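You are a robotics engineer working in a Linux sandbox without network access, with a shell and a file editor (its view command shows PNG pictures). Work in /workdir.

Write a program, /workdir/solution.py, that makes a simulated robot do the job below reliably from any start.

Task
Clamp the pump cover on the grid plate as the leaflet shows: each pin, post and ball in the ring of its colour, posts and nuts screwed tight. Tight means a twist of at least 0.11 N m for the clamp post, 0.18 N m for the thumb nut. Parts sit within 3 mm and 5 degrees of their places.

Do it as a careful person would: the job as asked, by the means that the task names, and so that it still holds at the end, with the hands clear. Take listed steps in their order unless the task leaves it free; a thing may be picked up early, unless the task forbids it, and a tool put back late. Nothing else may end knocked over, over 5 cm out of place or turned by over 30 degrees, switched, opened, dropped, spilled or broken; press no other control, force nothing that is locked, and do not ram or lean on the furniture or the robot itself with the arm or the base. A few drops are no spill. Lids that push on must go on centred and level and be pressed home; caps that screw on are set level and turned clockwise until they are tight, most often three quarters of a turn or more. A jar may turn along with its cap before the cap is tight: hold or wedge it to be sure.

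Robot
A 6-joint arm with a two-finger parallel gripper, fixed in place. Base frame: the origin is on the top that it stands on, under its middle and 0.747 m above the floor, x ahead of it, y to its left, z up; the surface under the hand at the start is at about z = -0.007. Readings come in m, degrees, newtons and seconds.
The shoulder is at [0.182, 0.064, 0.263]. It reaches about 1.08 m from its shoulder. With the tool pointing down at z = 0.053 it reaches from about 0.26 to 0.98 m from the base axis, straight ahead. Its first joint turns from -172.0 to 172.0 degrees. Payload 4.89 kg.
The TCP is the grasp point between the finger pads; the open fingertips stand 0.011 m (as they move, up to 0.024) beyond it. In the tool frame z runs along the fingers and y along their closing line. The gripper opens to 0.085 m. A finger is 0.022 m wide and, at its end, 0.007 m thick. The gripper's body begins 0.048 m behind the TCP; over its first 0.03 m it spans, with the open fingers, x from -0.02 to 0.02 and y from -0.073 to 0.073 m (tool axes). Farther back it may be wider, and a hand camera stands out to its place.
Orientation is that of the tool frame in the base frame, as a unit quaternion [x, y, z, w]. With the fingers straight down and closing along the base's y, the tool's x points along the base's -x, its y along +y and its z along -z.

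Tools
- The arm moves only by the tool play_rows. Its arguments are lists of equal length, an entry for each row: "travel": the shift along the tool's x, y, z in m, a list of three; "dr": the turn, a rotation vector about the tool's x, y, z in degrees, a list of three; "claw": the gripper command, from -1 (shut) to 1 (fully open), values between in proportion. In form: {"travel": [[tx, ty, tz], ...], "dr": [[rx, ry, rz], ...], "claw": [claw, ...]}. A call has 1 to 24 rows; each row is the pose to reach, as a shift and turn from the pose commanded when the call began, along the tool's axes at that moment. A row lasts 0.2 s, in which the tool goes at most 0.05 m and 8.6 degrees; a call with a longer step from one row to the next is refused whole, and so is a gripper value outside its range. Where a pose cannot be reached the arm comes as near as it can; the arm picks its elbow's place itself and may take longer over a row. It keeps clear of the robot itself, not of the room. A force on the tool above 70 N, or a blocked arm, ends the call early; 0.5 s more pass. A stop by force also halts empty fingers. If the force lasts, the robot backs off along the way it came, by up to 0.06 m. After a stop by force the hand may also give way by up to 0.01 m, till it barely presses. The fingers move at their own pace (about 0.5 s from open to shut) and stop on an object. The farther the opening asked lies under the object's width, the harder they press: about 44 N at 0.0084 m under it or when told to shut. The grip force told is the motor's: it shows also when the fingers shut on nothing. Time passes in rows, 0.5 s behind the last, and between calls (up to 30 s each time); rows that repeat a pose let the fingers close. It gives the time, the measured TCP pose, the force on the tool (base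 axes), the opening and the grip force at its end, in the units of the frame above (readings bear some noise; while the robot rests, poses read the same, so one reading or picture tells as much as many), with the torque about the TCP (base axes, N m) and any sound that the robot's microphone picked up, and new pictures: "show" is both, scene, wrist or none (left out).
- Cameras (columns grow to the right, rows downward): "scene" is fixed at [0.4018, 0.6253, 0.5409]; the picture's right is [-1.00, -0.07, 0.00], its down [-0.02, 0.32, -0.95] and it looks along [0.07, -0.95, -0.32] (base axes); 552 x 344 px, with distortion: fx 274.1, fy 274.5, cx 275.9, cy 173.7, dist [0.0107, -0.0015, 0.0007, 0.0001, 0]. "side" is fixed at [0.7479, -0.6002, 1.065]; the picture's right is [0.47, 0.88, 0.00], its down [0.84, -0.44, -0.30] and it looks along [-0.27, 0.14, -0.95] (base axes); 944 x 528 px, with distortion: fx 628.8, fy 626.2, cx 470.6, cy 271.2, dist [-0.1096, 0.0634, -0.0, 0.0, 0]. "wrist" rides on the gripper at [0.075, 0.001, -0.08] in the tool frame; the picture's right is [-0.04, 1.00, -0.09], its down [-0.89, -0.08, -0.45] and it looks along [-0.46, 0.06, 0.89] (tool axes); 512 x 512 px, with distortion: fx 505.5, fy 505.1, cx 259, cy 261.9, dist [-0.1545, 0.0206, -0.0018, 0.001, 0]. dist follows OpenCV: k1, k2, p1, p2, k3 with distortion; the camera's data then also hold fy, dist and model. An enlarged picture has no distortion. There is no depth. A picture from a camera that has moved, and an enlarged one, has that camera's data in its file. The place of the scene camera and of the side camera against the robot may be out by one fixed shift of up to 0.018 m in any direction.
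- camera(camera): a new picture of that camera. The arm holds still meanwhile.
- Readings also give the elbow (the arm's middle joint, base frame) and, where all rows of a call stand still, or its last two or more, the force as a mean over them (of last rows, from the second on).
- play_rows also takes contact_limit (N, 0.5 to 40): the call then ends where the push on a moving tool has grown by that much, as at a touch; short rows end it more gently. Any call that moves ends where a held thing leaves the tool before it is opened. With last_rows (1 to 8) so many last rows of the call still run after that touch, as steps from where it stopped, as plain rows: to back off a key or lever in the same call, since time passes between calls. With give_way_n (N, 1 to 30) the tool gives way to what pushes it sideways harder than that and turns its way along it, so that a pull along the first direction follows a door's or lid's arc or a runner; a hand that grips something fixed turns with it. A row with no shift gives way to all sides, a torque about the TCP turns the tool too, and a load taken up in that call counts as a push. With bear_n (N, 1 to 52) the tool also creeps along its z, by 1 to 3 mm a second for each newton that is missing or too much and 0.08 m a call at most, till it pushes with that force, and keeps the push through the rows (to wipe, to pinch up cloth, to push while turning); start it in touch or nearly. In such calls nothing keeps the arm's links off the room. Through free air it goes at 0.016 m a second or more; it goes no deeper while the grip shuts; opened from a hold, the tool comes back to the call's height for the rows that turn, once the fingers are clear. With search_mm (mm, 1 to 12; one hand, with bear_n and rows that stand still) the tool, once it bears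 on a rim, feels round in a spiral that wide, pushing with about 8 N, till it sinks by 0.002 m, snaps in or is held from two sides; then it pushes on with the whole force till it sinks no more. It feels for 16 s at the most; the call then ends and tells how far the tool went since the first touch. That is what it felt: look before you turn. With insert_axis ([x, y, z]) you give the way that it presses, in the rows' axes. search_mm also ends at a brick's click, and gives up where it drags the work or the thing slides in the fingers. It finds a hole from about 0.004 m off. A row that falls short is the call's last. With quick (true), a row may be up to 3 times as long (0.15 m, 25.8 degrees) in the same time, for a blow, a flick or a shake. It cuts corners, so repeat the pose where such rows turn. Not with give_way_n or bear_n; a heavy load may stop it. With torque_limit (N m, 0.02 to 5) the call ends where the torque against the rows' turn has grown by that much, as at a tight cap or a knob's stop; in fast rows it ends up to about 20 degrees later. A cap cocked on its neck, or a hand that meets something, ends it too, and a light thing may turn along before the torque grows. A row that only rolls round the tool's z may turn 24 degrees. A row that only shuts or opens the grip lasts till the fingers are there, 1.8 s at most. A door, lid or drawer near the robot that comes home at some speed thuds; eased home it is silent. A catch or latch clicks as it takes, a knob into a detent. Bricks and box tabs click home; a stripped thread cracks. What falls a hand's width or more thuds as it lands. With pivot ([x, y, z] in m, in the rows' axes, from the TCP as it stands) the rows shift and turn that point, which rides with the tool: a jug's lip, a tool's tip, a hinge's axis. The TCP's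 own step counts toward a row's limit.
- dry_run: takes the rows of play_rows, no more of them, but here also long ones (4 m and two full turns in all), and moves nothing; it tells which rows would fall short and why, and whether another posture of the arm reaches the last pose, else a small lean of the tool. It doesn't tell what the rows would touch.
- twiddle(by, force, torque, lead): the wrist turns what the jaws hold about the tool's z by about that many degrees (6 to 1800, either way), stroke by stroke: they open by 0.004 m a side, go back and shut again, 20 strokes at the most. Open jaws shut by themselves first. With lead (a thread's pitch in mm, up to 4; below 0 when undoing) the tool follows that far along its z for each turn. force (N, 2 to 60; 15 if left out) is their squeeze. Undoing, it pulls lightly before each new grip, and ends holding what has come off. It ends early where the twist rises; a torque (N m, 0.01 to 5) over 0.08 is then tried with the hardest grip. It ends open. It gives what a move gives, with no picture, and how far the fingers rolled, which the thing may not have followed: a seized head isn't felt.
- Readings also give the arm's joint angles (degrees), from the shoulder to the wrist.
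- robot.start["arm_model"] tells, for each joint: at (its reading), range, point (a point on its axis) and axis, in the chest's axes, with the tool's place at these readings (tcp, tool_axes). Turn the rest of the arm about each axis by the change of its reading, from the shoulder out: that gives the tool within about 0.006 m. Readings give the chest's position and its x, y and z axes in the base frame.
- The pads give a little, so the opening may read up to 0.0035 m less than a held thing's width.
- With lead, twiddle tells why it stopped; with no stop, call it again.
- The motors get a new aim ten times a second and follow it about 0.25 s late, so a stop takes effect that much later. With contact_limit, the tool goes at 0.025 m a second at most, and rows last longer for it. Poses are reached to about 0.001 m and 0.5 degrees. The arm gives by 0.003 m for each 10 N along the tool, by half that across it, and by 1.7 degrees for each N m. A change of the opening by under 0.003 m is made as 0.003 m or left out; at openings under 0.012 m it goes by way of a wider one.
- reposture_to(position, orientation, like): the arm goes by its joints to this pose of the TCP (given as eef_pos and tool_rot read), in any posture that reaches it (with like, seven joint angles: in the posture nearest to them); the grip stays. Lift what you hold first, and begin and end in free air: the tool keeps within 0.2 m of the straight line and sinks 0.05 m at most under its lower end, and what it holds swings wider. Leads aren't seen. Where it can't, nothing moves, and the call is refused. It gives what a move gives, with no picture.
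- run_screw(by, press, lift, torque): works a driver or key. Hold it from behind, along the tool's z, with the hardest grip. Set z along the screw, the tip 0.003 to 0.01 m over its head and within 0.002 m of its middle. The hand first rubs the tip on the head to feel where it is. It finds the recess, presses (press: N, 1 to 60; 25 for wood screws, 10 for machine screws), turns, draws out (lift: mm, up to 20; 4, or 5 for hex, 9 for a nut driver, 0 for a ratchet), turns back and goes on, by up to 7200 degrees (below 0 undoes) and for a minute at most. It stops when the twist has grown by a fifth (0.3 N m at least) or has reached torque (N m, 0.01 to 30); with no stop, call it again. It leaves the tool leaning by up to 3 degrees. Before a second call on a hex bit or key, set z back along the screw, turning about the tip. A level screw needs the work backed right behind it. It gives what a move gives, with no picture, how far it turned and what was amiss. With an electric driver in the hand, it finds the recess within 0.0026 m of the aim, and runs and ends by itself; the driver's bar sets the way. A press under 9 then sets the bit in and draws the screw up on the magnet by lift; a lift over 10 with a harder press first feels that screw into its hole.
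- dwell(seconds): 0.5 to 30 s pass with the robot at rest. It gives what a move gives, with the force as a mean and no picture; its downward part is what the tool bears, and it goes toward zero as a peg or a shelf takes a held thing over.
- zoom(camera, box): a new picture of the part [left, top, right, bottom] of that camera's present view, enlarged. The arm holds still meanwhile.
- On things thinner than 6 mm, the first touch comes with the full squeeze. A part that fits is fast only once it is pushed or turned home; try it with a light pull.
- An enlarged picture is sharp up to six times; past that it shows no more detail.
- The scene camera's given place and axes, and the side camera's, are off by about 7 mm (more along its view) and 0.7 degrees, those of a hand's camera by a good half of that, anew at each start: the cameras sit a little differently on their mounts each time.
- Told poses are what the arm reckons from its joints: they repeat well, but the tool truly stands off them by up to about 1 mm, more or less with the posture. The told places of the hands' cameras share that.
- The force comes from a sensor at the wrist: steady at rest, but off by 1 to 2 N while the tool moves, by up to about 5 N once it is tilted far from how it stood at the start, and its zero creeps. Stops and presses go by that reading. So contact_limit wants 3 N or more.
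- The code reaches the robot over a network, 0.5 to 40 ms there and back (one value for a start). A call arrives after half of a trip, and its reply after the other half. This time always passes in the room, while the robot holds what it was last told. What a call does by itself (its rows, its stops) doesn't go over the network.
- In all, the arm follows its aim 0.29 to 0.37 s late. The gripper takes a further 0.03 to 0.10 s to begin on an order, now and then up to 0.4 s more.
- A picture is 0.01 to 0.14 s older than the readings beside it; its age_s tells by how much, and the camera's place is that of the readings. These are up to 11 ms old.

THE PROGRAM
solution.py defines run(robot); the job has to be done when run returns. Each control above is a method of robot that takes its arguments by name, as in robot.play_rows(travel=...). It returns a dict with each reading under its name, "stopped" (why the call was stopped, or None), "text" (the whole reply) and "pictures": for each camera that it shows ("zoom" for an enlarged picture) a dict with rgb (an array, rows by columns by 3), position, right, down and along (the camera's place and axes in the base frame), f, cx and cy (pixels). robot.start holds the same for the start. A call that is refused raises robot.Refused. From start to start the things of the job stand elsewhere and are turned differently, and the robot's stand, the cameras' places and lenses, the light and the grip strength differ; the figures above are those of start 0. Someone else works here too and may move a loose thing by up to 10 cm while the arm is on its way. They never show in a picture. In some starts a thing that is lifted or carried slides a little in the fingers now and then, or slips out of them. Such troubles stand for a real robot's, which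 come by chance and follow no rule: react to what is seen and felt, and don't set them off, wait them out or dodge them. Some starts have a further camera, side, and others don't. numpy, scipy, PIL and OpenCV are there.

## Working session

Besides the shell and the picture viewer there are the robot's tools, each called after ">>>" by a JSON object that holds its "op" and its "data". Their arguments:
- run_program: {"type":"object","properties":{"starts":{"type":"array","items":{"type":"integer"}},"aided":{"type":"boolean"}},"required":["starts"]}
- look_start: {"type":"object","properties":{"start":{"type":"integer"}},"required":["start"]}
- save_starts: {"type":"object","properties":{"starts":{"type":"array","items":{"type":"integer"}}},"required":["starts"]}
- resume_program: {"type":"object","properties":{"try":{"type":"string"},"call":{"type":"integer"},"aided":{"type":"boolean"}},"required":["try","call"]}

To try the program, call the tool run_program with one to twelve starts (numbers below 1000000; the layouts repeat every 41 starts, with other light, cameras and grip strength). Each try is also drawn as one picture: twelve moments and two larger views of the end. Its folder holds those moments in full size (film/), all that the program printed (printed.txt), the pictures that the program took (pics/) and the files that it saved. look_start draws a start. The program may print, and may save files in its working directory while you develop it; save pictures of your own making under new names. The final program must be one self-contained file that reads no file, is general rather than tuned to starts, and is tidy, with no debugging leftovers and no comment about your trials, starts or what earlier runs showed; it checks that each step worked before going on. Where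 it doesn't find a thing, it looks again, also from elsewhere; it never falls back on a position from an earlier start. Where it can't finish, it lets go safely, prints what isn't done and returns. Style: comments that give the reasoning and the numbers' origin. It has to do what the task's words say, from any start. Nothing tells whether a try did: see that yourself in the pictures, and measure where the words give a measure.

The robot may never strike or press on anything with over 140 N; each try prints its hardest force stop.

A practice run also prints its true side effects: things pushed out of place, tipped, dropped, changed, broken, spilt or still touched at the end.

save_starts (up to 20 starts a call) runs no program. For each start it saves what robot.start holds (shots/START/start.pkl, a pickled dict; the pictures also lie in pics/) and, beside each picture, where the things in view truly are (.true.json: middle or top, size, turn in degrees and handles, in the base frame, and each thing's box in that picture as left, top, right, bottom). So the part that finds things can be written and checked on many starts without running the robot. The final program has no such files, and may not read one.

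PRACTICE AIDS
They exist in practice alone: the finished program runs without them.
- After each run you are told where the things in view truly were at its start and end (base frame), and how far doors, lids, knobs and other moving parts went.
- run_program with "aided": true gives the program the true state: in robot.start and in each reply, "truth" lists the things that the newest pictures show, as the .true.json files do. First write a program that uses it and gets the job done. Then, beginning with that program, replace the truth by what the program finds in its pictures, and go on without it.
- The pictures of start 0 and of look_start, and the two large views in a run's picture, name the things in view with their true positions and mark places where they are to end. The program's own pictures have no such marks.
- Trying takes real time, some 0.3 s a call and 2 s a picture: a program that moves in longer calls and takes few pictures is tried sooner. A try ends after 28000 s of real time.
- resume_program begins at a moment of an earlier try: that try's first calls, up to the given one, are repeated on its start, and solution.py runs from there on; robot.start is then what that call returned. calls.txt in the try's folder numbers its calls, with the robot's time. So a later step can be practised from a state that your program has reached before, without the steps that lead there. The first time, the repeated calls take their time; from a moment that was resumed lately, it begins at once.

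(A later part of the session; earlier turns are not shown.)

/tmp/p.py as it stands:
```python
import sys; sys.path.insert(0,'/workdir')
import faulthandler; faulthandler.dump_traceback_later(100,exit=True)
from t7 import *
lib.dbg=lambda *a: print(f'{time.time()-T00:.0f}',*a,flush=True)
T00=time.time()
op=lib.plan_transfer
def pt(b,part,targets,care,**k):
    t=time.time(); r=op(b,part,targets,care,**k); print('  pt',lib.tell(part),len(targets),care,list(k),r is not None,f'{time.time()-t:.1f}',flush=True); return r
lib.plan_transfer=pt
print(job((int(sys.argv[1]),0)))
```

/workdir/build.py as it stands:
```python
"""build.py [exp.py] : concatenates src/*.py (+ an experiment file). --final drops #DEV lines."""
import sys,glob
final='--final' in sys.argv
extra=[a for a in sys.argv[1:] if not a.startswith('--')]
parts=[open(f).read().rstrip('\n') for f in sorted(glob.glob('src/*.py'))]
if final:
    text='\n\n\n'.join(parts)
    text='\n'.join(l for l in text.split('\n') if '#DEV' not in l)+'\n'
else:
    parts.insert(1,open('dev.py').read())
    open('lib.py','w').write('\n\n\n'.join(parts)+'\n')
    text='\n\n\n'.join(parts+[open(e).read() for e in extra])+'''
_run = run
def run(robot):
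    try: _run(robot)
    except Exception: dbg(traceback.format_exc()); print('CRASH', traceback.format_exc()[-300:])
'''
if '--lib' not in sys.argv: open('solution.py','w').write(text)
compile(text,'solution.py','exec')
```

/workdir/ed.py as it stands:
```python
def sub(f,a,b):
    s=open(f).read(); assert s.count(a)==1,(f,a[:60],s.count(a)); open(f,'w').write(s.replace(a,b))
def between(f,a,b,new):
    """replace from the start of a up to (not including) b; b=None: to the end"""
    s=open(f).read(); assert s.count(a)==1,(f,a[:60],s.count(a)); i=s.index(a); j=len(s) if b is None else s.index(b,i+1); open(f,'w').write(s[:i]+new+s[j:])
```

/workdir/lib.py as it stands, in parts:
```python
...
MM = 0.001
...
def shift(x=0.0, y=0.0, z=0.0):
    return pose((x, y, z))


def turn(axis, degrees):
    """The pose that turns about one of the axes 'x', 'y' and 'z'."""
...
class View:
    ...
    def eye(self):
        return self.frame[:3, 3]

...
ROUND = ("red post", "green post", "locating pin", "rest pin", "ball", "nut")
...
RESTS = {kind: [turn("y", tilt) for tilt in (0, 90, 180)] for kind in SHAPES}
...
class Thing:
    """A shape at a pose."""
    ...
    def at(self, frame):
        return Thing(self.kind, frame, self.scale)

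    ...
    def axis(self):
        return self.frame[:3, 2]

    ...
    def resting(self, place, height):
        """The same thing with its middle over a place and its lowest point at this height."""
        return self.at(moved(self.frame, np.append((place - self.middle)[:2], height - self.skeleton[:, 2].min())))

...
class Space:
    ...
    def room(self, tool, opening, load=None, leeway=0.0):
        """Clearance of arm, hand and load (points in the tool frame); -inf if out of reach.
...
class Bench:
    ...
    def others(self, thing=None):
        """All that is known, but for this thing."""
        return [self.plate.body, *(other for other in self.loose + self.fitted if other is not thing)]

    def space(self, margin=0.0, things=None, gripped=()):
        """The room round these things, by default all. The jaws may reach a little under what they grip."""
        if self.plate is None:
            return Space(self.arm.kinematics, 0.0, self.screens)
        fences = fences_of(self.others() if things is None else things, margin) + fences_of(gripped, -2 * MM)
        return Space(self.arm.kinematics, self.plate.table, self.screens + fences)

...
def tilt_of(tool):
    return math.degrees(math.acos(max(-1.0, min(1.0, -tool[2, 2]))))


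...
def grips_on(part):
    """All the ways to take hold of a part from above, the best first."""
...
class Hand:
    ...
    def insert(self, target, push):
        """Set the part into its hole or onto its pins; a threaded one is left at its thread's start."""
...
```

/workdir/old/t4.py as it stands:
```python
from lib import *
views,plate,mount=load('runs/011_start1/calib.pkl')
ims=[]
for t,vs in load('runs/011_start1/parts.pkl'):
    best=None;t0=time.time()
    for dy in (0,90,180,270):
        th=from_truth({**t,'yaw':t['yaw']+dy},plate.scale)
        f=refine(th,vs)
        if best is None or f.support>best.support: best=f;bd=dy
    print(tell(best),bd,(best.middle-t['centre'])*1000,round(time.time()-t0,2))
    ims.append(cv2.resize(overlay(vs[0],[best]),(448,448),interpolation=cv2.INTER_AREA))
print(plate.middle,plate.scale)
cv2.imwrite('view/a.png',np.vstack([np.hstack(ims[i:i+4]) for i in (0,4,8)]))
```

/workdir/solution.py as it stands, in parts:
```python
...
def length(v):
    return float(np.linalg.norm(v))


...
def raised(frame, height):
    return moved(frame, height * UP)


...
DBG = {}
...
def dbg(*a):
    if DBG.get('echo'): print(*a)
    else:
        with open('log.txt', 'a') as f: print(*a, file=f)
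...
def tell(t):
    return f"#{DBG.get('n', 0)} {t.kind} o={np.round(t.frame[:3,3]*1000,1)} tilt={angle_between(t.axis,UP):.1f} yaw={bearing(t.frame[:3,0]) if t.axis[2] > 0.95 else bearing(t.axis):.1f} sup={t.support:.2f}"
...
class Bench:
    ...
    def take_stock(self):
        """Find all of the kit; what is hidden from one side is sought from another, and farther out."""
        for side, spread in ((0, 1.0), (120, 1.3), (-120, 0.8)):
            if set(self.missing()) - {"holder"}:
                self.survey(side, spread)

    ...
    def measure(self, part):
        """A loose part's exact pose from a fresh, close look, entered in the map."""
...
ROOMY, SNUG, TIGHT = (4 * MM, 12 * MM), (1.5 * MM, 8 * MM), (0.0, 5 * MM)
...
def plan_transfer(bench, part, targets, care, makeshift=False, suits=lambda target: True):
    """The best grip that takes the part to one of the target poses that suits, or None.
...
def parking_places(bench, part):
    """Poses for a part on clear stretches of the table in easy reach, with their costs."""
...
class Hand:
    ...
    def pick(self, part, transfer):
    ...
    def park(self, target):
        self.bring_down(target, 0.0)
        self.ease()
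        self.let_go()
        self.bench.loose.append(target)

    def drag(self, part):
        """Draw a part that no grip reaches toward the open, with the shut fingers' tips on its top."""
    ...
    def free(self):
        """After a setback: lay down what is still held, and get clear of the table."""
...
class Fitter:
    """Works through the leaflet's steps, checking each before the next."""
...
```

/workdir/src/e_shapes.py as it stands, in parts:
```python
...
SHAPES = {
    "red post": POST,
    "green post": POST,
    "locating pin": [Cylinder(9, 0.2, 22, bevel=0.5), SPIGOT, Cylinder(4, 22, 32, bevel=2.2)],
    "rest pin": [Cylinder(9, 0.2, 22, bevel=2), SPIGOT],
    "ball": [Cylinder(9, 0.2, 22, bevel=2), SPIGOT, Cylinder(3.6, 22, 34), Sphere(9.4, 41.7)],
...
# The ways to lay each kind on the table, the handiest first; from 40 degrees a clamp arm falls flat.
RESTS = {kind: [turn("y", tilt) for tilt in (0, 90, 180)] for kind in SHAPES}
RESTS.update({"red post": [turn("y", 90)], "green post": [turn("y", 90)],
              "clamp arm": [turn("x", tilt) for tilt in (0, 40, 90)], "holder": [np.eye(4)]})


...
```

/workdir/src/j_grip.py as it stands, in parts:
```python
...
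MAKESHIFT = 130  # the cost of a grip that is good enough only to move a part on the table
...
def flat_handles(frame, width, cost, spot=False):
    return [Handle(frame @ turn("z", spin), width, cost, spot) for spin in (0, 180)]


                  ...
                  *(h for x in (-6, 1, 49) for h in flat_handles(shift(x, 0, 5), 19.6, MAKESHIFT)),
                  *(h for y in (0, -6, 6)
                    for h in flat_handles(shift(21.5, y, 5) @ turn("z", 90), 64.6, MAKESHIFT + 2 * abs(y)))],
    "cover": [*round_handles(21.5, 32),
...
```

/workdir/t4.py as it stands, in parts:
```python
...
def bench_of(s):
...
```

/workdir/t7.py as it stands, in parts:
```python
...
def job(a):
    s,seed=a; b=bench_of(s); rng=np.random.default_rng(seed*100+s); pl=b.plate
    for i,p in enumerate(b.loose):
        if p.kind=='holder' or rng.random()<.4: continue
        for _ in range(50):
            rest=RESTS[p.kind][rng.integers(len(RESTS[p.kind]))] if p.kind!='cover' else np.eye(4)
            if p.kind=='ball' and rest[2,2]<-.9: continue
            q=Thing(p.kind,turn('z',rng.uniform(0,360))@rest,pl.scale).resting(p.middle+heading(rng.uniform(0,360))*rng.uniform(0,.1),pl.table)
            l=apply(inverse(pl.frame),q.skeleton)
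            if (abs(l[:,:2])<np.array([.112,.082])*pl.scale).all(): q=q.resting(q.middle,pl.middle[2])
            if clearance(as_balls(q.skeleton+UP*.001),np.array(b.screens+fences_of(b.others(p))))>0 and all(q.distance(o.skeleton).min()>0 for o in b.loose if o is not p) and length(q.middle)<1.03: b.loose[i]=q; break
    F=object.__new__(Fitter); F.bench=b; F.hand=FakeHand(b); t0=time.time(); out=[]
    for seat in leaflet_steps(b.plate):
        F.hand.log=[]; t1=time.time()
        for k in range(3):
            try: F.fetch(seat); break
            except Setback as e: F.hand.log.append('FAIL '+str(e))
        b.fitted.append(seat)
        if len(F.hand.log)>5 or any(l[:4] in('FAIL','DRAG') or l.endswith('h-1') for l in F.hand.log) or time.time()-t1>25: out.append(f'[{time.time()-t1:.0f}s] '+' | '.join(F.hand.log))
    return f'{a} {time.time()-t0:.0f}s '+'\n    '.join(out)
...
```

```bash
cd /workdir; export OMP_NUM_THREADS=1 OPENBLAS_NUM_THREADS=1; sed -i 's/dump_traceback_later(100/dump_traceback_later(45/' /tmp/p.py; (python3 /tmp/p.py 41 > /tmp/a.txt 2>&1 &) ; python3 /tmp/p.py 47 > /tmp/b.txt 2>&1; python3 /tmp/p.py 53 > /tmp/c.txt 2>&1; for f in a b c; do grep -m3 -B3 drag /tmp/$f.txt | cut -c1-170; echo; done
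```

```text
  pt #0 locating pin o=[ 228.9 -801.2   22.8] tilt=180.0 yaw=-37.1 sup=0.00 72 (0.004, 0.012) ['makeshift', 'suits'] False 3.2
  pt #0 locating pin o=[ 228.9 -801.2   22.8] tilt=180.0 yaw=-37.1 sup=0.00 72 (0.0015, 0.008) ['makeshift', 'suits'] False 3.2
  pt #0 locating pin o=[ 228.9 -801.2   22.8] tilt=180.0 yaw=-37.1 sup=0.00 72 (0.0, 0.005) ['makeshift', 'suits'] False 3.2
31 drag #0 locating pin o=[ 228.9 -801.2   22.8] tilt=180.0 yaw=-37.1 sup=0.00

  pt #0 nut o=[664.4 -67.1  11.7] tilt=180.0 yaw=104.8 sup=0.00 72 (0.004, 0.012) ['makeshift', 'suits'] False 1.2
  pt #0 nut o=[664.4 -67.1  11.7] tilt=180.0 yaw=104.8 sup=0.00 72 (0.0015, 0.008) ['makeshift', 'suits'] False 1.2
  pt #0 nut o=[664.4 -67.1  11.7] tilt=180.0 yaw=104.8 sup=0.00 72 (0.0, 0.005) ['makeshift', 'suits'] False 1.2
20 drag #0 nut o=[664.4 -67.1  11.7] tilt=180.0 yaw=104.8 sup=0.00
--
  pt #0 nut o=[664.4 -58.1  11.7] tilt=180.0 yaw=104.8 sup=0.00 72 (0.004, 0.012) ['makeshift', 'suits'] False 1.2
  pt #0 nut o=[664.4 -58.1  11.7] tilt=180.0 yaw=104.8 sup=0.00 72 (0.0015, 0.008) ['makeshift', 'suits'] False 1.2
  pt #0 nut o=[664.4 -58.1  11.7] tilt=180.0 yaw=104.8 sup=0.00 72 (0.0, 0.005) ['makeshift', 'suits'] False 1.2
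31 drag #0 nut o=[664.4 -58.1  11.7] tilt=180.0 yaw=104.8 sup=0.00
--
  pt #0 nut o=[664.4 -49.1  11.7] tilt=180.0 yaw=104.8 sup=0.00 72 (0.004, 0.012) ['makeshift', 'suits'] False 1.2
  pt #0 nut o=[664.4 -49.1  11.7] tilt=180.0 yaw=104.8 sup=0.00 72 (0.0015, 0.008) ['makeshift', 'suits'] False 1.2
  pt #0 nut o=[664.4 -49.1  11.7] tilt=180.0 yaw=104.8 sup=0.00 72 (0.0, 0.005) ['makeshift', 'suits'] False 1.2
41 drag #0 nut o=[664.4 -49.1  11.7] tilt=180.0 yaw=104.8 sup=0.00

  pt #0 locating pin o=[  57.  -899.1   30.6] tilt=180.0 yaw=-6.1 sup=0.00 72 (0.004, 0.012) ['makeshift', 'suits'] False 2.9
  pt #0 locating pin o=[  57.  -899.1   30.6] tilt=180.0 yaw=-6.1 sup=0.00 72 (0.0015, 0.008) ['makeshift', 'suits'] False 2.9
  pt #0 locating pin o=[  57.  -899.1   30.6] tilt=180.0 yaw=-6.1 sup=0.00 72 (0.0, 0.005) ['makeshift', 'suits'] False 2.9
23 drag #0 locating pin o=[  57.  -899.1   30.6] tilt=180.0 yaw=-6.1 sup=0.00
--
  pt #0 locating pin o=[  59.4 -907.8   30.6] tilt=180.0 yaw=-6.1 sup=0.00 72 (0.004, 0.012) ['makeshift', 'suits'] False 2.9
  pt #0 locating pin o=[  59.4 -907.8   30.6] tilt=180.0 yaw=-6.1 sup=0.00 72 (0.0015, 0.008) ['makeshift', 'suits'] False 3.0
  pt #0 locating pin o=[  59.4 -907.8   30.6] tilt=180.0 yaw=-6.1 sup=0.00 72 (0.0, 0.005) ['makeshift', 'suits'] False 3.0
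43 drag #0 locating pin o=[  59.4 -907.8   30.6] tilt=180.0 yaw=-6.1 sup=0.00
```

```bash
cd /workdir; grep -m1 -B12 drag /tmp/b.txt | cut -c1-170; grep -m1 -B9 drag /tmp/a.txt | cut -c1-170; cat > /tmp/q.py <<'E'
import sys; sys.path.insert(0,'/workdir')
from t4 import *
b=bench_of(47); pl=b.plate
n=[p for p in b.loose if p.kind=='nut'][0]
q=Thing('nut',turn('y',180),pl.scale).resting(np.array([.6644,-.0671,0]),pl.table); b.loose[b.loose.index(n)]=q
here=b.space(0,b.others(q),[q])
import collections
R=collections.defaultdict(list)
for g in grips_on(q):
    R[(round(tilt_of(g.tool)),round(g.cost))].append(min(here.room(g.tool,g.width+.005),here.room(g.tool,g.width+.003)))
for k in sorted(R): print(k,round(max(R[k])*1000,1))
print(pl.scale)
E
python3 /tmp/q.py
```

```text
10 aside #0 clamp arm o=[ 973.2 -248.8   -0.8] tilt=40.0 yaw=169.3 sup=0.00 -> #0 clamp arm o=[ 445.8 -363.8   -6.9] tilt=0.0 yaw=0.0 sup=0.00 (0.004, 0.012) 25.000000000
  pt #0 clamp arm o=[ 445.8 -363.8   -6.9] tilt=0.0 yaw=0.0 sup=0.00 1 (0.004, 0.012) [] True 0.0
10 fetch #0 clamp arm o=[ 445.8 -363.8   -6.9] tilt=0.0 yaw=0.0 sup=0.00 gap 0.012 tilt 0.0 cost 3.6000000000000045
  pt #0 nut o=[664.4 -67.1  11.7] tilt=180.0 yaw=104.8 sup=0.00 24 (0.004, 0.012) [] False 1.0
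  pt #0 nut o=[664.4 -67.1  11.7] tilt=180.0 yaw=104.8 sup=0.00 24 (0.0015, 0.008) [] False 1.0
  pt #0 nut o=[664.4 -67.1  11.7] tilt=180.0 yaw=104.8 sup=0.00 72 (0.004, 0.012) ['makeshift', 'suits'] False 1.1
  pt #0 nut o=[664.4 -67.1  11.7] tilt=180.0 yaw=104.8 sup=0.00 72 (0.0015, 0.008) ['makeshift', 'suits'] False 1.1
  pt #0 nut o=[664.4 -67.1  11.7] tilt=180.0 yaw=104.8 sup=0.00 24 (0.0, 0.005) [] False 1.0
  pt #0 nut o=[664.4 -67.1  11.7] tilt=180.0 yaw=104.8 sup=0.00 72 (0.0, 0.005) ['makeshift', 'suits'] False 1.2
  pt #0 nut o=[664.4 -67.1  11.7] tilt=180.0 yaw=104.8 sup=0.00 72 (0.004, 0.012) ['makeshift', 'suits'] False 1.2
  pt #0 nut o=[664.4 -67.1  11.7] tilt=180.0 yaw=104.8 sup=0.00 72 (0.0015, 0.008) ['makeshift', 'suits'] False 1.2
  pt #0 nut o=[664.4 -67.1  11.7] tilt=180.0 yaw=104.8 sup=0.00 72 (0.0, 0.005) ['makeshift', 'suits'] False 1.2
20 drag #0 nut o=[664.4 -67.1  11.7] tilt=180.0 yaw=104.8 sup=0.00
  pt #0 locating pin o=[ 228.9 -801.2   22.8] tilt=180.0 yaw=-37.1 sup=0.00 24 (0.004, 0.012) [] False 0.9
  pt #0 locating pin o=[ 228.9 -801.2   22.8] tilt=180.0 yaw=-37.1 sup=0.00 24 (0.0015, 0.008) [] False 0.9
  pt #0 locating pin o=[ 228.9 -801.2   22.8] tilt=180.0 yaw=-37.1 sup=0.00 72 (0.004, 0.012) ['makeshift', 'suits'] False 3.0
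  pt #0 locating pin o=[ 228.9 -801.2   22.8] tilt=180.0 yaw=-37.1 sup=0.00 72 (0.0015, 0.008) ['makeshift', 'suits'] False 3.1
  pt #0 locating pin o=[ 228.9 -801.2   22.8] tilt=180.0 yaw=-37.1 sup=0.00 24 (0.0, 0.005) [] False 0.9
  pt #0 locating pin o=[ 228.9 -801.2   22.8] tilt=180.0 yaw=-37.1 sup=0.00 72 (0.0, 0.005) ['makeshift', 'suits'] False 3.2
  pt #0 locating pin o=[ 228.9 -801.2   22.8] tilt=180.0 yaw=-37.1 sup=0.00 72 (0.004, 0.012) ['makeshift', 'suits'] False 3.2
  pt #0 locating pin o=[ 228.9 -801.2   22.8] tilt=180.0 yaw=-37.1 sup=0.00 72 (0.0015, 0.008) ['makeshift', 'suits'] False 3.2
  pt #0 locating pin o=[ 228.9 -801.2   22.8] tilt=180.0 yaw=-37.1 sup=0.00 72 (0.0, 0.005) ['makeshift', 'suits'] False 3.2
31 drag #0 locating pin o=[ 228.9 -801.2   22.8] tilt=180.0 yaw=-37.1 sup=0.00
(0, 0) 0.1
(0, 4) 2.1
(15, 4) -3.4
(15, 5) -1.9
(15, 9) 0.1
(15, 16) 2.1
(30, 15) -5.6
(30, 17) -3.4
(30, 20) -1.9
(30, 28) 0.1
(30, 39) 2.1
(45, 34) -7.0
(45, 39) -3.4
(45, 44) -1.9
(45, 53) 0.1
(45, 66) 2.1
(60, 60) -7.5
(60, 66) -3.5
(60, 72) -2.0
(60, 83) 0.0
(60, 96) 2.0
0.9759204526159445
```

```bash
cd /workdir; export OMP_NUM_THREADS=1 OPENBLAS_NUM_THREADS=1; python3 - <<'E'
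from ed import *
between('src/j_grip.py','    # The second rest serves','    return [(target, cost) for target','''    # The second rest serves to turn a part over; the fingers' corners then reach up to 5 mm below it.
    rests = zip(RESTS[part.kind], (0, 5 * MM), (0, 80))
    targets = []
    for index, (rest, lift, extra), yaw in itertools.product(chosen, rests, range(0, 360, 30)):
        attitude = turn("z", yaw) @ rest
        if part.kind in ROUND and abs(part.axis[2]) > 0.9 > rest[2, 2]:  # from on end it may tip to any side
            attitude = attitude @ turn("z", -yaw) @ turn("y", 180 * (part.axis[2] < 0))
        targets.append((part.at(attitude).resting(places[index], plate.table + lift), costs[index] + extra))
''')
E
tail -14 src/j_grip.py; cat ed.py
```

```text
    costs = 1000 * np.maximum(0.07 - free, 0) + 500 * awkward + 40 * np.linalg.norm(places - part.middle, axis=1)
    chosen = []
    for index in np.argsort(costs):
        if len(chosen) < 3 and all(length(places[index] - places[other]) > 0.06 for other in chosen):
            chosen.append(index)
    # The second rest serves to turn a part over; the fingers' corners then reach up to 5 mm below it.
    rests = zip(RESTS[part.kind], (0, 5 * MM), (0, 80))
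    targets = []
    for index, (rest, lift, extra), yaw in itertools.product(chosen, rests, range(0, 360, 30)):
        attitude = turn("z", yaw) @ rest
        if part.kind in ROUND and abs(part.axis[2]) > 0.9 > rest[2, 2]:  # from on end it may tip to any side
            attitude = attitude @ turn("z", -yaw) @ turn("y", 180 * (part.axis[2] < 0))
        targets.append((part.at(attitude).resting(places[index], plate.table + lift), costs[index] + extra))
    return [(target, cost) for target, cost in targets if clearance(as_balls(target.skeleton), fences) > 10 * MM]
def sub(f,a,b):
    s=open(f).read(); assert s.count(a)==1,(f,a[:60],s.count(a)); open(f,'w').write(s.replace(a,b))
def between(f,a,b,new):
    """replace from the start of a up to (not including) b; b=None: to the end"""
    s=open(f).read(); assert s.count(a)==1,(f,a[:60],s.count(a)); i=s.index(a); j=len(s) if b is None else s.index(b,i+1); open(f,'w').write(s[:i]+new+s[j:])
```

```bash
cd /workdir; export OMP_NUM_THREADS=1 OPENBLAS_NUM_THREADS=1; sed -i "s/if p.kind=='ball' and rest/if p.kind in ('ball','locating pin') and rest/; s/for k in range(3):/for k in range(1):/" t7.py; python3 build.py; (timeout 560 python3 -u t7.py 0 1 2 > /tmp/t7.txt 2>&1); cut -c1-230 /tmp/t7.txt; cat dev.py
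```

```text
(43, 0) 10s 
(48, 0) 20s [4s] DRAG clamp arm | DRAG clamp arm | DRAG clamp arm | DRAG clamp arm | FAIL the clamp arm cannot be gripped where it lies
(41, 0) 42s 
(13, 0) 17s 
(17, 0) 12s 
(44, 0) 26s 
(45, 0) 23s [5s] DRAG clamp arm | DRAG clamp arm | DRAG clamp arm | DRAG clamp arm | FAIL the clamp arm cannot be gripped where it lies
(46, 0) 13s 
(47, 0) 15s 
(50, 0) 10s 
(53, 0) 26s 
(55, 0) 26s 
(60, 0) 5s 
(56, 0) 9s 
(43, 1) 26s [10s] DRAG red post | DRAG red post | DRAG red post | red p:33/60 g12 c66 h65
(41, 1) 31s 
(13, 1) 10s 
(48, 1) 24s 
(44, 1) 13s [4s] DRAG clamp arm | DRAG clamp arm | DRAG clamp arm | DRAG clamp arm | FAIL the clamp arm cannot be gripped where it lies
(17, 1) 37s 
(45, 1) 19s 
(47, 1) 9s 
(46, 1) 15s 
(50, 1) 17s 
(53, 1) 15s 
(56, 1) 15s 
(55, 1) 23s 
(60, 1) 21s 
(41, 2) 18s 
(43, 2) 19s 
(48, 2) 21s 
(13, 2) 20s 
(17, 2) 29s 
(44, 2) 16s 
(46, 2) 12s 
(45, 2) 19s 
(47, 2) 7s 
(53, 2) 21s 
(55, 2) 11s 
(50, 2) 35s [8s] nut:0/0 g12 c0 h56 | PARK | DRAG clamp arm | DRAG clamp arm | DRAG clamp arm | FAIL the clamp arm cannot be gripped where it lies
    [11s] DRAG clamp arm | DRAG clamp arm | DRAG clamp arm | clamp:15/35 g12 c134 h50 | PARK | FAIL the clamp arm cannot be gripped where it lies
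(56, 2) 9s 
(60, 2) 13s 
import pickle, time, traceback
DBG = {}
np.set_printoptions(suppress=True, precision=4, linewidth=200)
def dbg(*a):
    if DBG.get('echo'): print(*a)
    else:
        with open('log.txt', 'a') as f: print(*a, file=f)
def keep(name, thing):
    if not DBG.get('echo'): pickle.dump(plain(thing), open(name + '.pkl', 'wb'))
def plain(t):
    if isinstance(t, (list, tuple)): return [plain(x) for x in t]
    if isinstance(t, dict): return {k: plain(v) for k, v in t.items()}
    if type(t).__name__ in ('View', 'Plate'): return {'__cls': type(t).__name__, **{k: v for k, v in t.__dict__.items() if not k.startswith('_') and k != 'cache'}}
    return t
def revive(t):
    if isinstance(t, list): return [revive(x) for x in t]
    if isinstance(t, dict):
        if '__cls' in t:
            o = object.__new__(globals()[t['__cls']]); o.__dict__.update(t); o.cache = {}; return o
        return {k: revive(v) for k, v in t.items()}
    return t
def load(f): return revive(pickle.load(open(f, 'rb')))
def overlay(view, things, others=()):
    im = np.ascontiguousarray(view.rgb[..., ::-1]).copy()
    for t in things:
        for u in outline(t, view, others)[1]:
            cv2.circle(im, (int(u[0] * 16), int(u[1] * 16)), 20, (255, 0, 255), -1, cv2.LINE_AA, 4)
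    return im
T0 = time.time()
def snap(name, views, things, others=()):
    DBG['n'] = DBG.get('n', 0) + 1
    cv2.imwrite(f"o{DBG['n']:03d}_{name.replace(' ', '_')}.jpg", np.hstack([overlay(view, things, others) for view in views]))
    keep(f"o{DBG['n']:03d}", [views, [(t.kind, t.frame, t.scale) for t in things], [(t.kind, t.frame, t.scale) for t in others]])
def tell(t):
    return f"#{DBG.get('n', 0)} {t.kind} o={np.round(t.frame[:3,3]*1000,1)} tilt={angle_between(t.axis,UP):.1f} yaw={bearing(t.frame[:3,0]) if t.axis[2] > 0.95 else bearing(t.axis):.1f} sup={t.support:.2f}"
def from_truth(t, scale):
    kind = {'clamp post': 'red post', 'tooling ball': 'ball', 'thumb nut': 'nut', 'pump cover': 'cover', 'pin holder': 'holder'}.get(t['name'], t['name'])
    th = Thing(kind, turn('z', t['yaw']) @ turn('y', t['tilt']), scale)
    return th.at(moved(th.frame, np.array(t['centre']) - th.middle))
def trace(r, options={}):
    odd = [l for l in r['text'].split('\n') if not l.startswith(('chest', 'elbow', 'joint', 'tool_rot', 'time', 'eef', 'ft_', 'grasp', 'opening', 'mean force'))]
    odd = ' | '.join(odd).replace("the force on the tool changed by as much as was asked; the commanded pose now lies on the row's line, as far along as the tool got", 'CONTACT').replace('; the commanded pose is now the measured one', '')
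    if odd or options: dbg(f"    [{r['time_s']:.0f}s]", {k: v for k, v in options.items() if k != 'insert_axis'}, np.round(np.array(r['eef_pos']) * 1000, 1), 'F', r.get('mean force', r['ft_force']), 'op', r['opening'], odd)
def resumed(robot):
    """lets Arm start from the middle of a try"""
    robot.start['pictures'] = robot.camera(camera='wrist')['pictures']
```

```bash
cd /workdir; export OMP_NUM_THREADS=1 OPENBLAS_NUM_THREADS=1; sed -i 's/print(job((int(sys.argv\[1\]),0)))/print(job((int(sys.argv[1]),int(sys.argv[2]))))/' /tmp/p.py; for a in "45 0" "44 1" "50 2" "48 0"; do python3 /tmp/p.py $a 2>&1 | grep -m1 -B7 drag | cut -c1-150; echo; done
```

```text
  pt #0 clamp arm o=[ 907.8 -467.     7.2] tilt=90.0 yaw=45.0 sup=0.00 72 (0.004, 0.012) ['makeshift', 'suits'] False 0.2
  pt #0 clamp arm o=[ 907.8 -467.     7.2] tilt=90.0 yaw=45.0 sup=0.00 72 (0.0015, 0.008) ['makeshift', 'suits'] False 0.2
  pt #0 clamp arm o=[ 907.8 -467.     7.2] tilt=90.0 yaw=45.0 sup=0.00 1 (0.0, 0.005) [] False 0.0
  pt #0 clamp arm o=[ 907.8 -467.     7.2] tilt=90.0 yaw=45.0 sup=0.00 72 (0.0, 0.005) ['makeshift', 'suits'] False 0.2
  pt #0 clamp arm o=[ 907.8 -467.     7.2] tilt=90.0 yaw=45.0 sup=0.00 72 (0.004, 0.012) ['makeshift', 'suits'] False 0.2
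  pt #0 clamp arm o=[ 907.8 -467.     7.2] tilt=90.0 yaw=45.0 sup=0.00 72 (0.0015, 0.008) ['makeshift', 'suits'] False 0.2
  pt #0 clamp arm o=[ 907.8 -467.     7.2] tilt=90.0 yaw=45.0 sup=0.00 72 (0.0, 0.005) ['makeshift', 'suits'] False 0.2
14 drag #0 clamp arm o=[ 907.8 -467.     7.2] tilt=90.0 yaw=45.0 sup=0.00

  pt #0 clamp arm o=[ 982.2 -115.7    2.7] tilt=90.0 yaw=-111.6 sup=0.00 72 (0.004, 0.012) ['makeshift', 'suits'] False 0.1
  pt #0 clamp arm o=[ 982.2 -115.7    2.7] tilt=90.0 yaw=-111.6 sup=0.00 72 (0.0015, 0.008) ['makeshift', 'suits'] False 0.1
  pt #0 clamp arm o=[ 982.2 -115.7    2.7] tilt=90.0 yaw=-111.6 sup=0.00 1 (0.0, 0.005) [] False 0.0
  pt #0 clamp arm o=[ 982.2 -115.7    2.7] tilt=90.0 yaw=-111.6 sup=0.00 72 (0.0, 0.005) ['makeshift', 'suits'] False 0.1
  pt #0 clamp arm o=[ 982.2 -115.7    2.7] tilt=90.0 yaw=-111.6 sup=0.00 72 (0.004, 0.012) ['makeshift', 'suits'] False 0.1
  pt #0 clamp arm o=[ 982.2 -115.7    2.7] tilt=90.0 yaw=-111.6 sup=0.00 72 (0.0015, 0.008) ['makeshift', 'suits'] False 0.1
  pt #0 clamp arm o=[ 982.2 -115.7    2.7] tilt=90.0 yaw=-111.6 sup=0.00 72 (0.0, 0.005) ['makeshift', 'suits'] False 0.1
9 drag #0 clamp arm o=[ 982.2 -115.7    2.7] tilt=90.0 yaw=-111.6 sup=0.00

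  pt #0 clamp arm o=[964.6  80.5   4. ] tilt=90.0 yaw=-69.4 sup=0.00 72 (0.004, 0.012) ['makeshift', 'suits'] False 0.4
  pt #0 clamp arm o=[964.6  80.5   4. ] tilt=90.0 yaw=-69.4 sup=0.00 72 (0.0015, 0.008) ['makeshift', 'suits'] False 0.3
  pt #0 clamp arm o=[964.6  80.5   4. ] tilt=90.0 yaw=-69.4 sup=0.00 1 (0.0, 0.005) [] False 0.0
  pt #0 clamp arm o=[964.6  80.5   4. ] tilt=90.0 yaw=-69.4 sup=0.00 72 (0.0, 0.005) ['makeshift', 'suits'] False 0.3
  pt #0 clamp arm o=[964.6  80.5   4. ] tilt=90.0 yaw=-69.4 sup=0.00 72 (0.004, 0.012) ['makeshift', 'suits'] False 0.4
  pt #0 clamp arm o=[964.6  80.5   4. ] tilt=90.0 yaw=-69.4 sup=0.00 72 (0.0015, 0.008) ['makeshift', 'suits'] False 0.4
  pt #0 clamp arm o=[964.6  80.5   4. ] tilt=90.0 yaw=-69.4 sup=0.00 72 (0.0, 0.005) ['makeshift', 'suits'] False 0.4
19 drag #0 clamp arm o=[964.6  80.5   4. ] tilt=90.0 yaw=-69.4 sup=0.00

  pt #0 clamp arm o=[ 872.3 -520.2    8.2] tilt=90.0 yaw=47.8 sup=0.00 72 (0.004, 0.012) ['makeshift', 'suits'] False 0.1
  pt #0 clamp arm o=[ 872.3 -520.2    8.2] tilt=90.0 yaw=47.8 sup=0.00 72 (0.0015, 0.008) ['makeshift', 'suits'] False 0.1
  pt #0 clamp arm o=[ 872.3 -520.2    8.2] tilt=90.0 yaw=47.8 sup=0.00 1 (0.0, 0.005) [] False 0.0
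  pt #0 clamp arm o=[ 872.3 -520.2    8.2] tilt=90.0 yaw=47.8 sup=0.00 72 (0.0, 0.005) ['makeshift', 'suits'] False 0.1
  pt #0 clamp arm o=[ 872.3 -520.2    8.2] tilt=90.0 yaw=47.8 sup=0.00 72 (0.004, 0.012) ['makeshift', 'suits'] False 0.1
  pt #0 clamp arm o=[ 872.3 -520.2    8.2] tilt=90.0 yaw=47.8 sup=0.00 72 (0.0015, 0.008) ['makeshift', 'suits'] False 0.1
  pt #0 clamp arm o=[ 872.3 -520.2    8.2] tilt=90.0 yaw=47.8 sup=0.00 72 (0.0, 0.005) ['makeshift', 'suits'] False 0.1
10 drag #0 clamp arm o=[ 872.3 -520.2    8.2] tilt=90.0 yaw=47.8 sup=0.00
```

```bash
cd /workdir; export OMP_NUM_THREADS=1 OPENBLAS_NUM_THREADS=1; python3 - <<'E'
from ed import *
sub('src/e_shapes.py','RESTS = {kind: [turn("y", tilt) for tilt in (0, 90, 180)] for kind in SHAPES}','RESTS = {kind: [np.eye(4), turn("y", 90)] for kind in ROUND}')
sub('src/e_shapes.py','''              "clamp arm": [turn("x", tilt) for tilt in (0, 40, 90)], "holder": [np.eye(4)]})''','''              "clamp arm": [turn("x", tilt) for tilt in (0, 40, 90)],
              "cover": [turn("x", tilt) for tilt in (0, 90, 180)], "holder": [np.eye(4)]})''')
sub('src/j_grip.py','(0, 5 * MM), (0, 80))','(0, 5 * MM, 0), (0, 80, 160))')
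sub('src/j_grip.py','''                  *(h for y in (0, -6, 6)
''','''                  *flat_handles(shift(21.5, 0, 5) @ turn("x", 90), 9.8, MAKESHIFT + 40),
                  *(h for y in (0, -6, 6)
''')
sub('t7.py',"rest=RESTS[p.kind][rng.integers(len(RESTS[p.kind]))]","R=RESTS[p.kind]+([turn('y',180)] if len(RESTS[p.kind])==2 else []); rest=R[rng.integers(len(R))]")
E
python3 build.py; for a in "45 0" "44 1" "50 2" "48 0"; do python3 /tmp/p.py $a 2>&1 | tail -2 | cut -c1-250; echo; done
```

```text
37 fetch #0 nut o=[ 740.8 -213.6   14.9] tilt=90.0 yaw=-120.0 sup=0.00 gap 0.011999999999999997 tilt 30.000000000000004 cost 15.000000000000039
(45, 0) 37s [19s] clamp:15/15 g12 c174 h55 | PARK | clamp:15/35 g12 c134 h53 | PARK | clamp:40/0 g12 c161 h50 | PARK | clamp:0/0 g12 c4 h100

29 fetch #0 nut o=[ 476.  -312.7   -6.6] tilt=0.0 yaw=41.1 sup=0.00 gap 0.012 tilt 0.0 cost 0.0
(44, 1) 29s [19s] clamp:15/15 g12 c175 h52 | PARK | clamp:15/35 g12 c134 h50 | PARK | clamp:40/0 g12 c161 h50 | PARK | clamp:0/0 g12 c4 h95

  File "/workdir/t7.py", line 24 in job
  File "/tmp/p.py", line 10 in <module>

32 fetch #0 nut o=[ 634.  -203.3   16. ] tilt=90.0 yaw=180.0 sup=0.00 gap 0.011999999999999997 tilt 45.000000000000014 cost 33.75000000000002
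(48, 0) 32s [17s] clamp:15/15 g12 c174 h65 | PARK | clamp:15/35 g12 c134 h54 | PARK | clamp:40/0 g12 c161 h50 | PARK | clamp:0/0 g12 c4 h101
```

```bash
cd /workdir; cat > exp9.py <<'E'
def mess(F):
    """practice only: lay a nut on its head, an arm on edge, and drag a post"""
    b = F.bench; b.take_stock()
    def lay(part, places):
        tr = plan_transfer(b, part, places, SNUG, makeshift=True)
        dbg('MESS', tell(part), tr and tell(tr.target))
        if tr: F.hand.pick(part, tr); F.hand.park(tr.target)
    get = lambda kind: b.measure(min((t for t in b.loose if t.kind == kind), key=lambda t: abs(length(t.middle) - .6)))
    try:
        nut = get('nut'); lay(nut, [(t, c) for t, c in parking_places(b, nut) if abs(t.axis[2]) < .1])
        nut = b.measure(b.loose[-1])
        lay(nut, [(t.at(t.frame @ turn('y', 180)).resting(t.middle, b.plate.table + 7 * MM), c) for t, c in parking_places(b, nut) if t.axis[2] > .9])
        a = get('clamp arm'); lay(a, [(t.at(raised(t.frame, 2 * MM)), c) for t, c in parking_places(b, a) if abs(t.axis[2]) < .1])
        p = get('red post'); dbg('MESS drag', tell(p)); F.hand.drag(p); b.measure(p)
    except Setback as e:
        dbg('MESS setback', e); F.hand.free()
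_persist = Fitter.persist
def persist(self, step):
    _persist(self, step)
    if not DBG.get('messed'):
        DBG['messed'] = 1; mess(self)
Fitter.persist = persist
E
python3 build.py exp9.py; tail -5 solution.py
```

```text
_run = run
def run(robot):
    try: _run(robot)
    except Exception: dbg(traceback.format_exc()); print('CRASH', traceback.format_exc()[-300:])
```

>>> {"op": "run_program", "data": {"starts": [50,48,55,60,13,82]}}

```text
start 50: the program ran to its end; ended at 1598 s after 603 calls; force stops 0; side effects: none; picture: runs/030_start50/film.png
truly, at the start (base frame, m): locating pin middle [0.61, -0.24, 0.015], turned -74.0 degrees; locating pin middle [0.488, 0.052, 0.015], turned 31.0 degrees; rest pin middle [0.57, 0.109, 0.01], turned -144.0 degrees; tooling ball middle [0.611, -0.136, 0.024], turned 72.0 degrees; pump cover middle [0.779, 0.222, 0.008], turned 10.0 degrees; clamp arm middle [0.915, 0.192, -0.001], turned -5.0 degrees; clamp arm middle [0.952, 0.094, -0.001], turned 105.0 degrees; clamp post middle [0.608, 0.052, 0.005], turned 9.0 degrees; thumb nut middle [0.877, -0.034, 0.003], turned 15.0 degrees; clamp post middle [0.525, -0.215, 0.005], turned -124.0 degrees; thumb nut middle [0.903, 0.082, 0.003], turned 170.0 degrees; fixture leaflet middle [0.505, 0.293, 0.119], turned 39.0 degrees; cylinder leaflet middle [0.285, 0.648, 0.119], turned -147.0 degrees
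truly, at the end (base frame, m): locating pin middle [0.731, 0.018, 0.018], turned -114.0 degrees; locating pin middle [0.682, -0.013, 0.018], turned 22.0 degrees; rest pin middle [0.691, 0.026, 0.013], turned 173.0 degrees; tooling ball middle [0.786, -0.015, 0.027], turned 89.0 degrees; pump cover middle [0.701, 0.012, 0.042], turned 33.0 degrees; clamp arm middle [0.651, -0.034, 0.046], turned 33.0 degrees; clamp arm middle [0.762, 0.038, 0.046], turned -147.0 degrees; clamp post middle [0.634, -0.045, 0.029], turned 5.0 degrees; thumb nut middle [0.634, -0.045, 0.06], turned -165.0 degrees; clamp post middle [0.779, 0.049, 0.029], turned 2.0 degrees; thumb nut middle [0.779, 0.049, 0.06], turned -92.0 degrees; pin holder middle [0.51, -0.063, 0.003], turned -98.0 degrees; fixture leaflet middle [0.505, 0.293, 0.119], turned 39.0 degrees
Setback: the nut is not in the fingers.
The cover is clamped.

start 48: the program ran to its end; ended at 1433 s after 517 calls; force stops 0; side effects: none; picture: runs/030_start48/film.png
truly, at the start (base frame, m): locating pin middle [0.534, -0.203, 0.019], turned -170.0 degrees; locating pin middle [0.367, -0.422, 0.019], turned 136.0 degrees; rest pin middle [0.456, -0.231, 0.014], turned -138.0 degrees; tooling ball middle [0.414, -0.294, 0.015], turned -76.0 degrees; pump cover middle [0.688, -0.487, 0.012], turned -131.0 degrees; clamp arm middle [0.875, -0.49, 0.003], turned -151.0 degrees; clamp arm middle [0.554, -0.248, 0.003], turned -144.0 degrees; clamp post middle [0.373, -0.201, 0.009], turned 31.0 degrees; thumb nut middle [0.83, -0.382, 0.007], turned 24.0 degrees; clamp post middle [0.32, -0.459, 0.009], turned 83.0 degrees; thumb nut middle [0.623, -0.192, 0.007], turned -43.0 degrees; fixture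 leaflet middle [0.501, -0.024, 0.129], turned 8.0 degrees
truly, at the end (base frame, m): locating pin middle [0.575, -0.379, 0.022], turned 66.0 degrees; locating pin middle [0.518, -0.373, 0.022], turned 34.0 degrees; rest pin middle [0.549, -0.347, 0.017], turned 112.0 degrees; tooling ball middle [0.598, -0.439, 0.031], turned 124.0 degrees; pump cover middle [0.547, -0.365, 0.046], turned -5.0 degrees; clamp arm middle [0.481, -0.37, 0.05], turned -6.0 degrees; clamp arm middle [0.612, -0.382, 0.049], turned 174.0 degrees; clamp post middle [0.46, -0.367, 0.033], turned 112.0 degrees; thumb nut middle [0.46, -0.367, 0.064], turned -156.0 degrees; clamp post middle [0.633, -0.384, 0.033], turned 70.0 degrees; thumb nut middle [0.633, -0.384, 0.064], turned -8.0 degrees; fixture leaflet middle [0.508, -0.02, 0.129], turned 8.0 degrees; pin holder middle [0.328, -0.297, 0.007], turned -4.0 degrees
The cover is clamped.

start 55: the program ran to its end; ended at 1664 s after 646 calls; force stops 0; side effects: none; picture: runs/030_start55/film.png
truly, at the start (base frame, m): locating pin middle [0.576, -0.248, 0.019], turned -34.0 degrees; locating pin middle [0.369, -0.264, 0.019], turned -16.0 degrees; rest pin middle [0.305, -0.439, 0.014], turned 68.0 degrees; tooling ball middle [0.435, -0.251, 0.007], turned -177.0 degrees; pump cover middle [0.542, -0.517, 0.011], turned 102.0 degrees; clamp arm middle [0.783, -0.478, 0.003], turned -36.0 degrees; clamp arm middle [0.612, -0.258, 0.003], turned -88.0 degrees; clamp post middle [0.525, -0.214, 0.008], turned 71.0 degrees; thumb nut middle [0.757, -0.303, 0.007], turned 126.0 degrees; clamp post middle [0.478, -0.202, 0.008], turned -27.0 degrees; thumb nut middle [0.774, -0.19, 0.007], turned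 -129.0 degrees; pin holder middle [0.198, -0.362, 0.006], turned -13.0 degrees
truly, at the end (base frame, m): locating pin middle [0.532, -0.384, 0.021], turned 49.0 degrees; locating pin middle [0.475, -0.381, 0.021], turned 110.0 degrees; rest pin middle [0.504, -0.353, 0.017], turned 173.0 degrees; tooling ball middle [0.559, -0.443, 0.031], turned -142.0 degrees; pump cover middle [0.504, -0.372, 0.046], turned -2.0 degrees; clamp arm middle [0.438, -0.38, 0.049], turned -1.0 degrees; clamp arm middle [0.57, -0.384, 0.049], turned 178.0 degrees; clamp post middle [0.416, -0.379, 0.033], turned -42.0 degrees; thumb nut middle [0.591, -0.385, 0.063], turned 115.0 degrees; clamp post middle [0.591, -0.385, 0.033], turned -97.0 degrees; thumb nut middle [0.416, -0.379, 0.063], turned 73.0 degrees
The cover is clamped.

start 60: the program ran to its end; ended at 1521 s after 594 calls; force stops 0; side effects: none; picture: runs/030_start60/film.png
truly, at the start (base frame, m): locating pin middle [0.563, -0.33, 0.016], turned -7.0 degrees; locating pin middle [0.495, -0.234, 0.016], turned 77.0 degrees; rest pin middle [0.351, -0.325, 0.011], turned 165.0 degrees; tooling ball middle [0.577, -0.053, 0.025], turned -145.0 degrees; pump cover middle [0.97, -0.205, 0.009], turned 67.0 degrees; clamp arm middle [0.664, -0.011, 0.001], turned 0.0 degrees; clamp arm middle [0.793, -0.034, 0.001], turned 113.0 degrees; clamp post middle [0.371, -0.062, 0.006], turned -59.0 degrees; thumb nut middle [0.83, -0.129, 0.005], turned -82.0 degrees; clamp post middle [0.244, -0.111, 0.006], turned 58.0 degrees; thumb nut middle [0.886, 0.131, 0.005], turned -133.0 degrees; pin holder middle [0.378, -0.167, 0.004], turned 31.0 degrees
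truly, at the end (base frame, m): locating pin middle [0.645, -0.131, 0.019], turned -147.0 degrees; locating pin middle [0.591, -0.143, 0.019], turned -137.0 degrees; rest pin middle [0.612, -0.11, 0.014], turned 41.0 degrees; tooling ball middle [0.684, -0.18, 0.028], turned -37.0 degrees; pump cover middle [0.616, -0.126, 0.042], turned 12.0 degrees; clamp arm middle [0.68, -0.124, 0.045], turned -169.0 degrees; clamp arm middle [0.556, -0.15, 0.045], turned 12.0 degrees; clamp post middle [0.536, -0.155, 0.029], turned -171.0 degrees; thumb nut middle [0.699, -0.12, 0.059], turned 3.0 degrees; clamp post middle [0.699, -0.12, 0.029], turned -44.0 degrees; thumb nut middle [0.536, -0.155, 0.059], turned 33.0 degrees; fixture leaflet middle [0.638, 0.211, 0.126], turned 8.0 degrees; pin holder middle [0.378, -0.167, 0.004], turned 31.0 degrees
Setback: the red post is no longer where it was.
The cover is clamped.

start 13: the program ran to its end; ended at 1669 s after 600 calls; force stops 0; side effects: none; picture: runs/030_start13/film.png
truly, at the start (base frame, m): locating pin middle [0.462, -0.262, 0.018], turned -101.0 degrees; locating pin middle [0.429, -0.045, 0.018], turned -151.0 degrees; rest pin middle [0.515, -0.049, 0.013], turned -164.0 degrees; tooling ball middle [0.572, -0.302, 0.027], turned 113.0 degrees; pump cover middle [0.874, -0.096, 0.011], turned -173.0 degrees; clamp arm middle [0.763, -0.07, 0.002], turned 8.0 degrees; clamp arm middle [0.73, -0.289, 0.002], turned 56.0 degrees; clamp post middle [0.305, -0.079, 0.008], turned -67.0 degrees; thumb nut middle [0.83, -0.314, 0.006], turned 53.0 degrees; clamp post middle [0.727, -0.135, 0.011], turned -2.0 degrees; thumb nut middle [0.596, -0.013, 0.006], turned -131.0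 degrees; fixture leaflet middle [0.619, 0.168, 0.135], turned 0.0 degrees; pin holder middle [0.358, -0.184, 0.006], turned 11.0 degrees
truly, at the end (base frame, m): locating pin middle [0.576, -0.178, 0.021], turned -165.0 degrees; locating pin middle [0.633, -0.169, 0.021], turned -179.0 degrees; rest pin middle [0.599, -0.144, 0.016], turned -147.0 degrees; tooling ball middle [0.671, -0.222, 0.03], turned 70.0 degrees; pump cover middle [0.602, -0.162, 0.046], turned 10.0 degrees; clamp arm middle [0.671, -0.162, 0.049], turned -169.0 degrees; clamp arm middle [0.539, -0.185, 0.049], turned 7.0 degrees; clamp post middle [0.518, -0.187, 0.032], turned 44.0 degrees; thumb nut middle [0.518, -0.187, 0.063], turned 40.0 degrees; clamp post middle [0.691, -0.159, 0.032], turned 18.0 degrees; thumb nut middle [0.691, -0.159, 0.063], turned -62.0 degrees; pin holder middle [0.358, -0.184, 0.006], turned 11.0 degrees
The cover is clamped.

start 82: the program ran to its end; ended at 1629 s after 612 calls; force stops 0; side effects: none; picture: runs/030_start82/film.png
truly, at the start (base frame, m): locating pin middle [0.374, -0.91, 0.013], turned -160.0 degrees; locating pin middle [0.226, -0.817, 0.013], turned 81.0 degrees; rest pin middle [0.521, -0.547, 0.008], turned -175.0 degrees; tooling ball middle [0.365, -0.655, 0.022], turned 4.0 degrees; pump cover middle [0.373, -0.34, 0.006], turned -85.0 degrees; clamp arm middle [0.525, -0.439, -0.002], turned 144.0 degrees; clamp arm middle [0.452, -0.079, -0.002], turned 20.0 degrees; clamp post middle [0.282, -0.624, 0.003], turned 103.0 degrees; thumb nut middle [0.547, -0.332, 0.002], turned -32.0 degrees; clamp post middle [0.294, -0.796, 0.003], turned 170.0 degrees; thumb nut middle [0.472, -0.332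, 0.002], turned -59.0 degrees
truly, at the end (base frame, m): locating pin middle [0.391, -0.535, 0.016], turned 112.0 degrees; locating pin middle [0.386, -0.48, 0.016], turned 82.0 degrees; rest pin middle [0.361, -0.51, 0.011], turned -80.0 degrees; tooling ball middle [0.439, -0.447, 0.025], turned 137.0 degrees; pump cover middle [0.378, -0.508, 0.039], turned 96.0 degrees; clamp arm middle [0.383, -0.444, 0.042], turned -83.0 degrees; clamp arm middle [0.395, -0.571, 0.042], turned 96.0 degrees; clamp post middle [0.397, -0.591, 0.026], turned 67.0 degrees; thumb nut middle [0.397, -0.591, 0.056], turned 153.0 degrees; clamp post middle [0.38, -0.425, 0.026], turned -8.0 degrees; thumb nut middle [0.38, -0.425, 0.056], turned 101.0 degrees; pin holder middle [0.409, -0.732, 0.001], turned 46.0 degrees
The cover is clamped.
```

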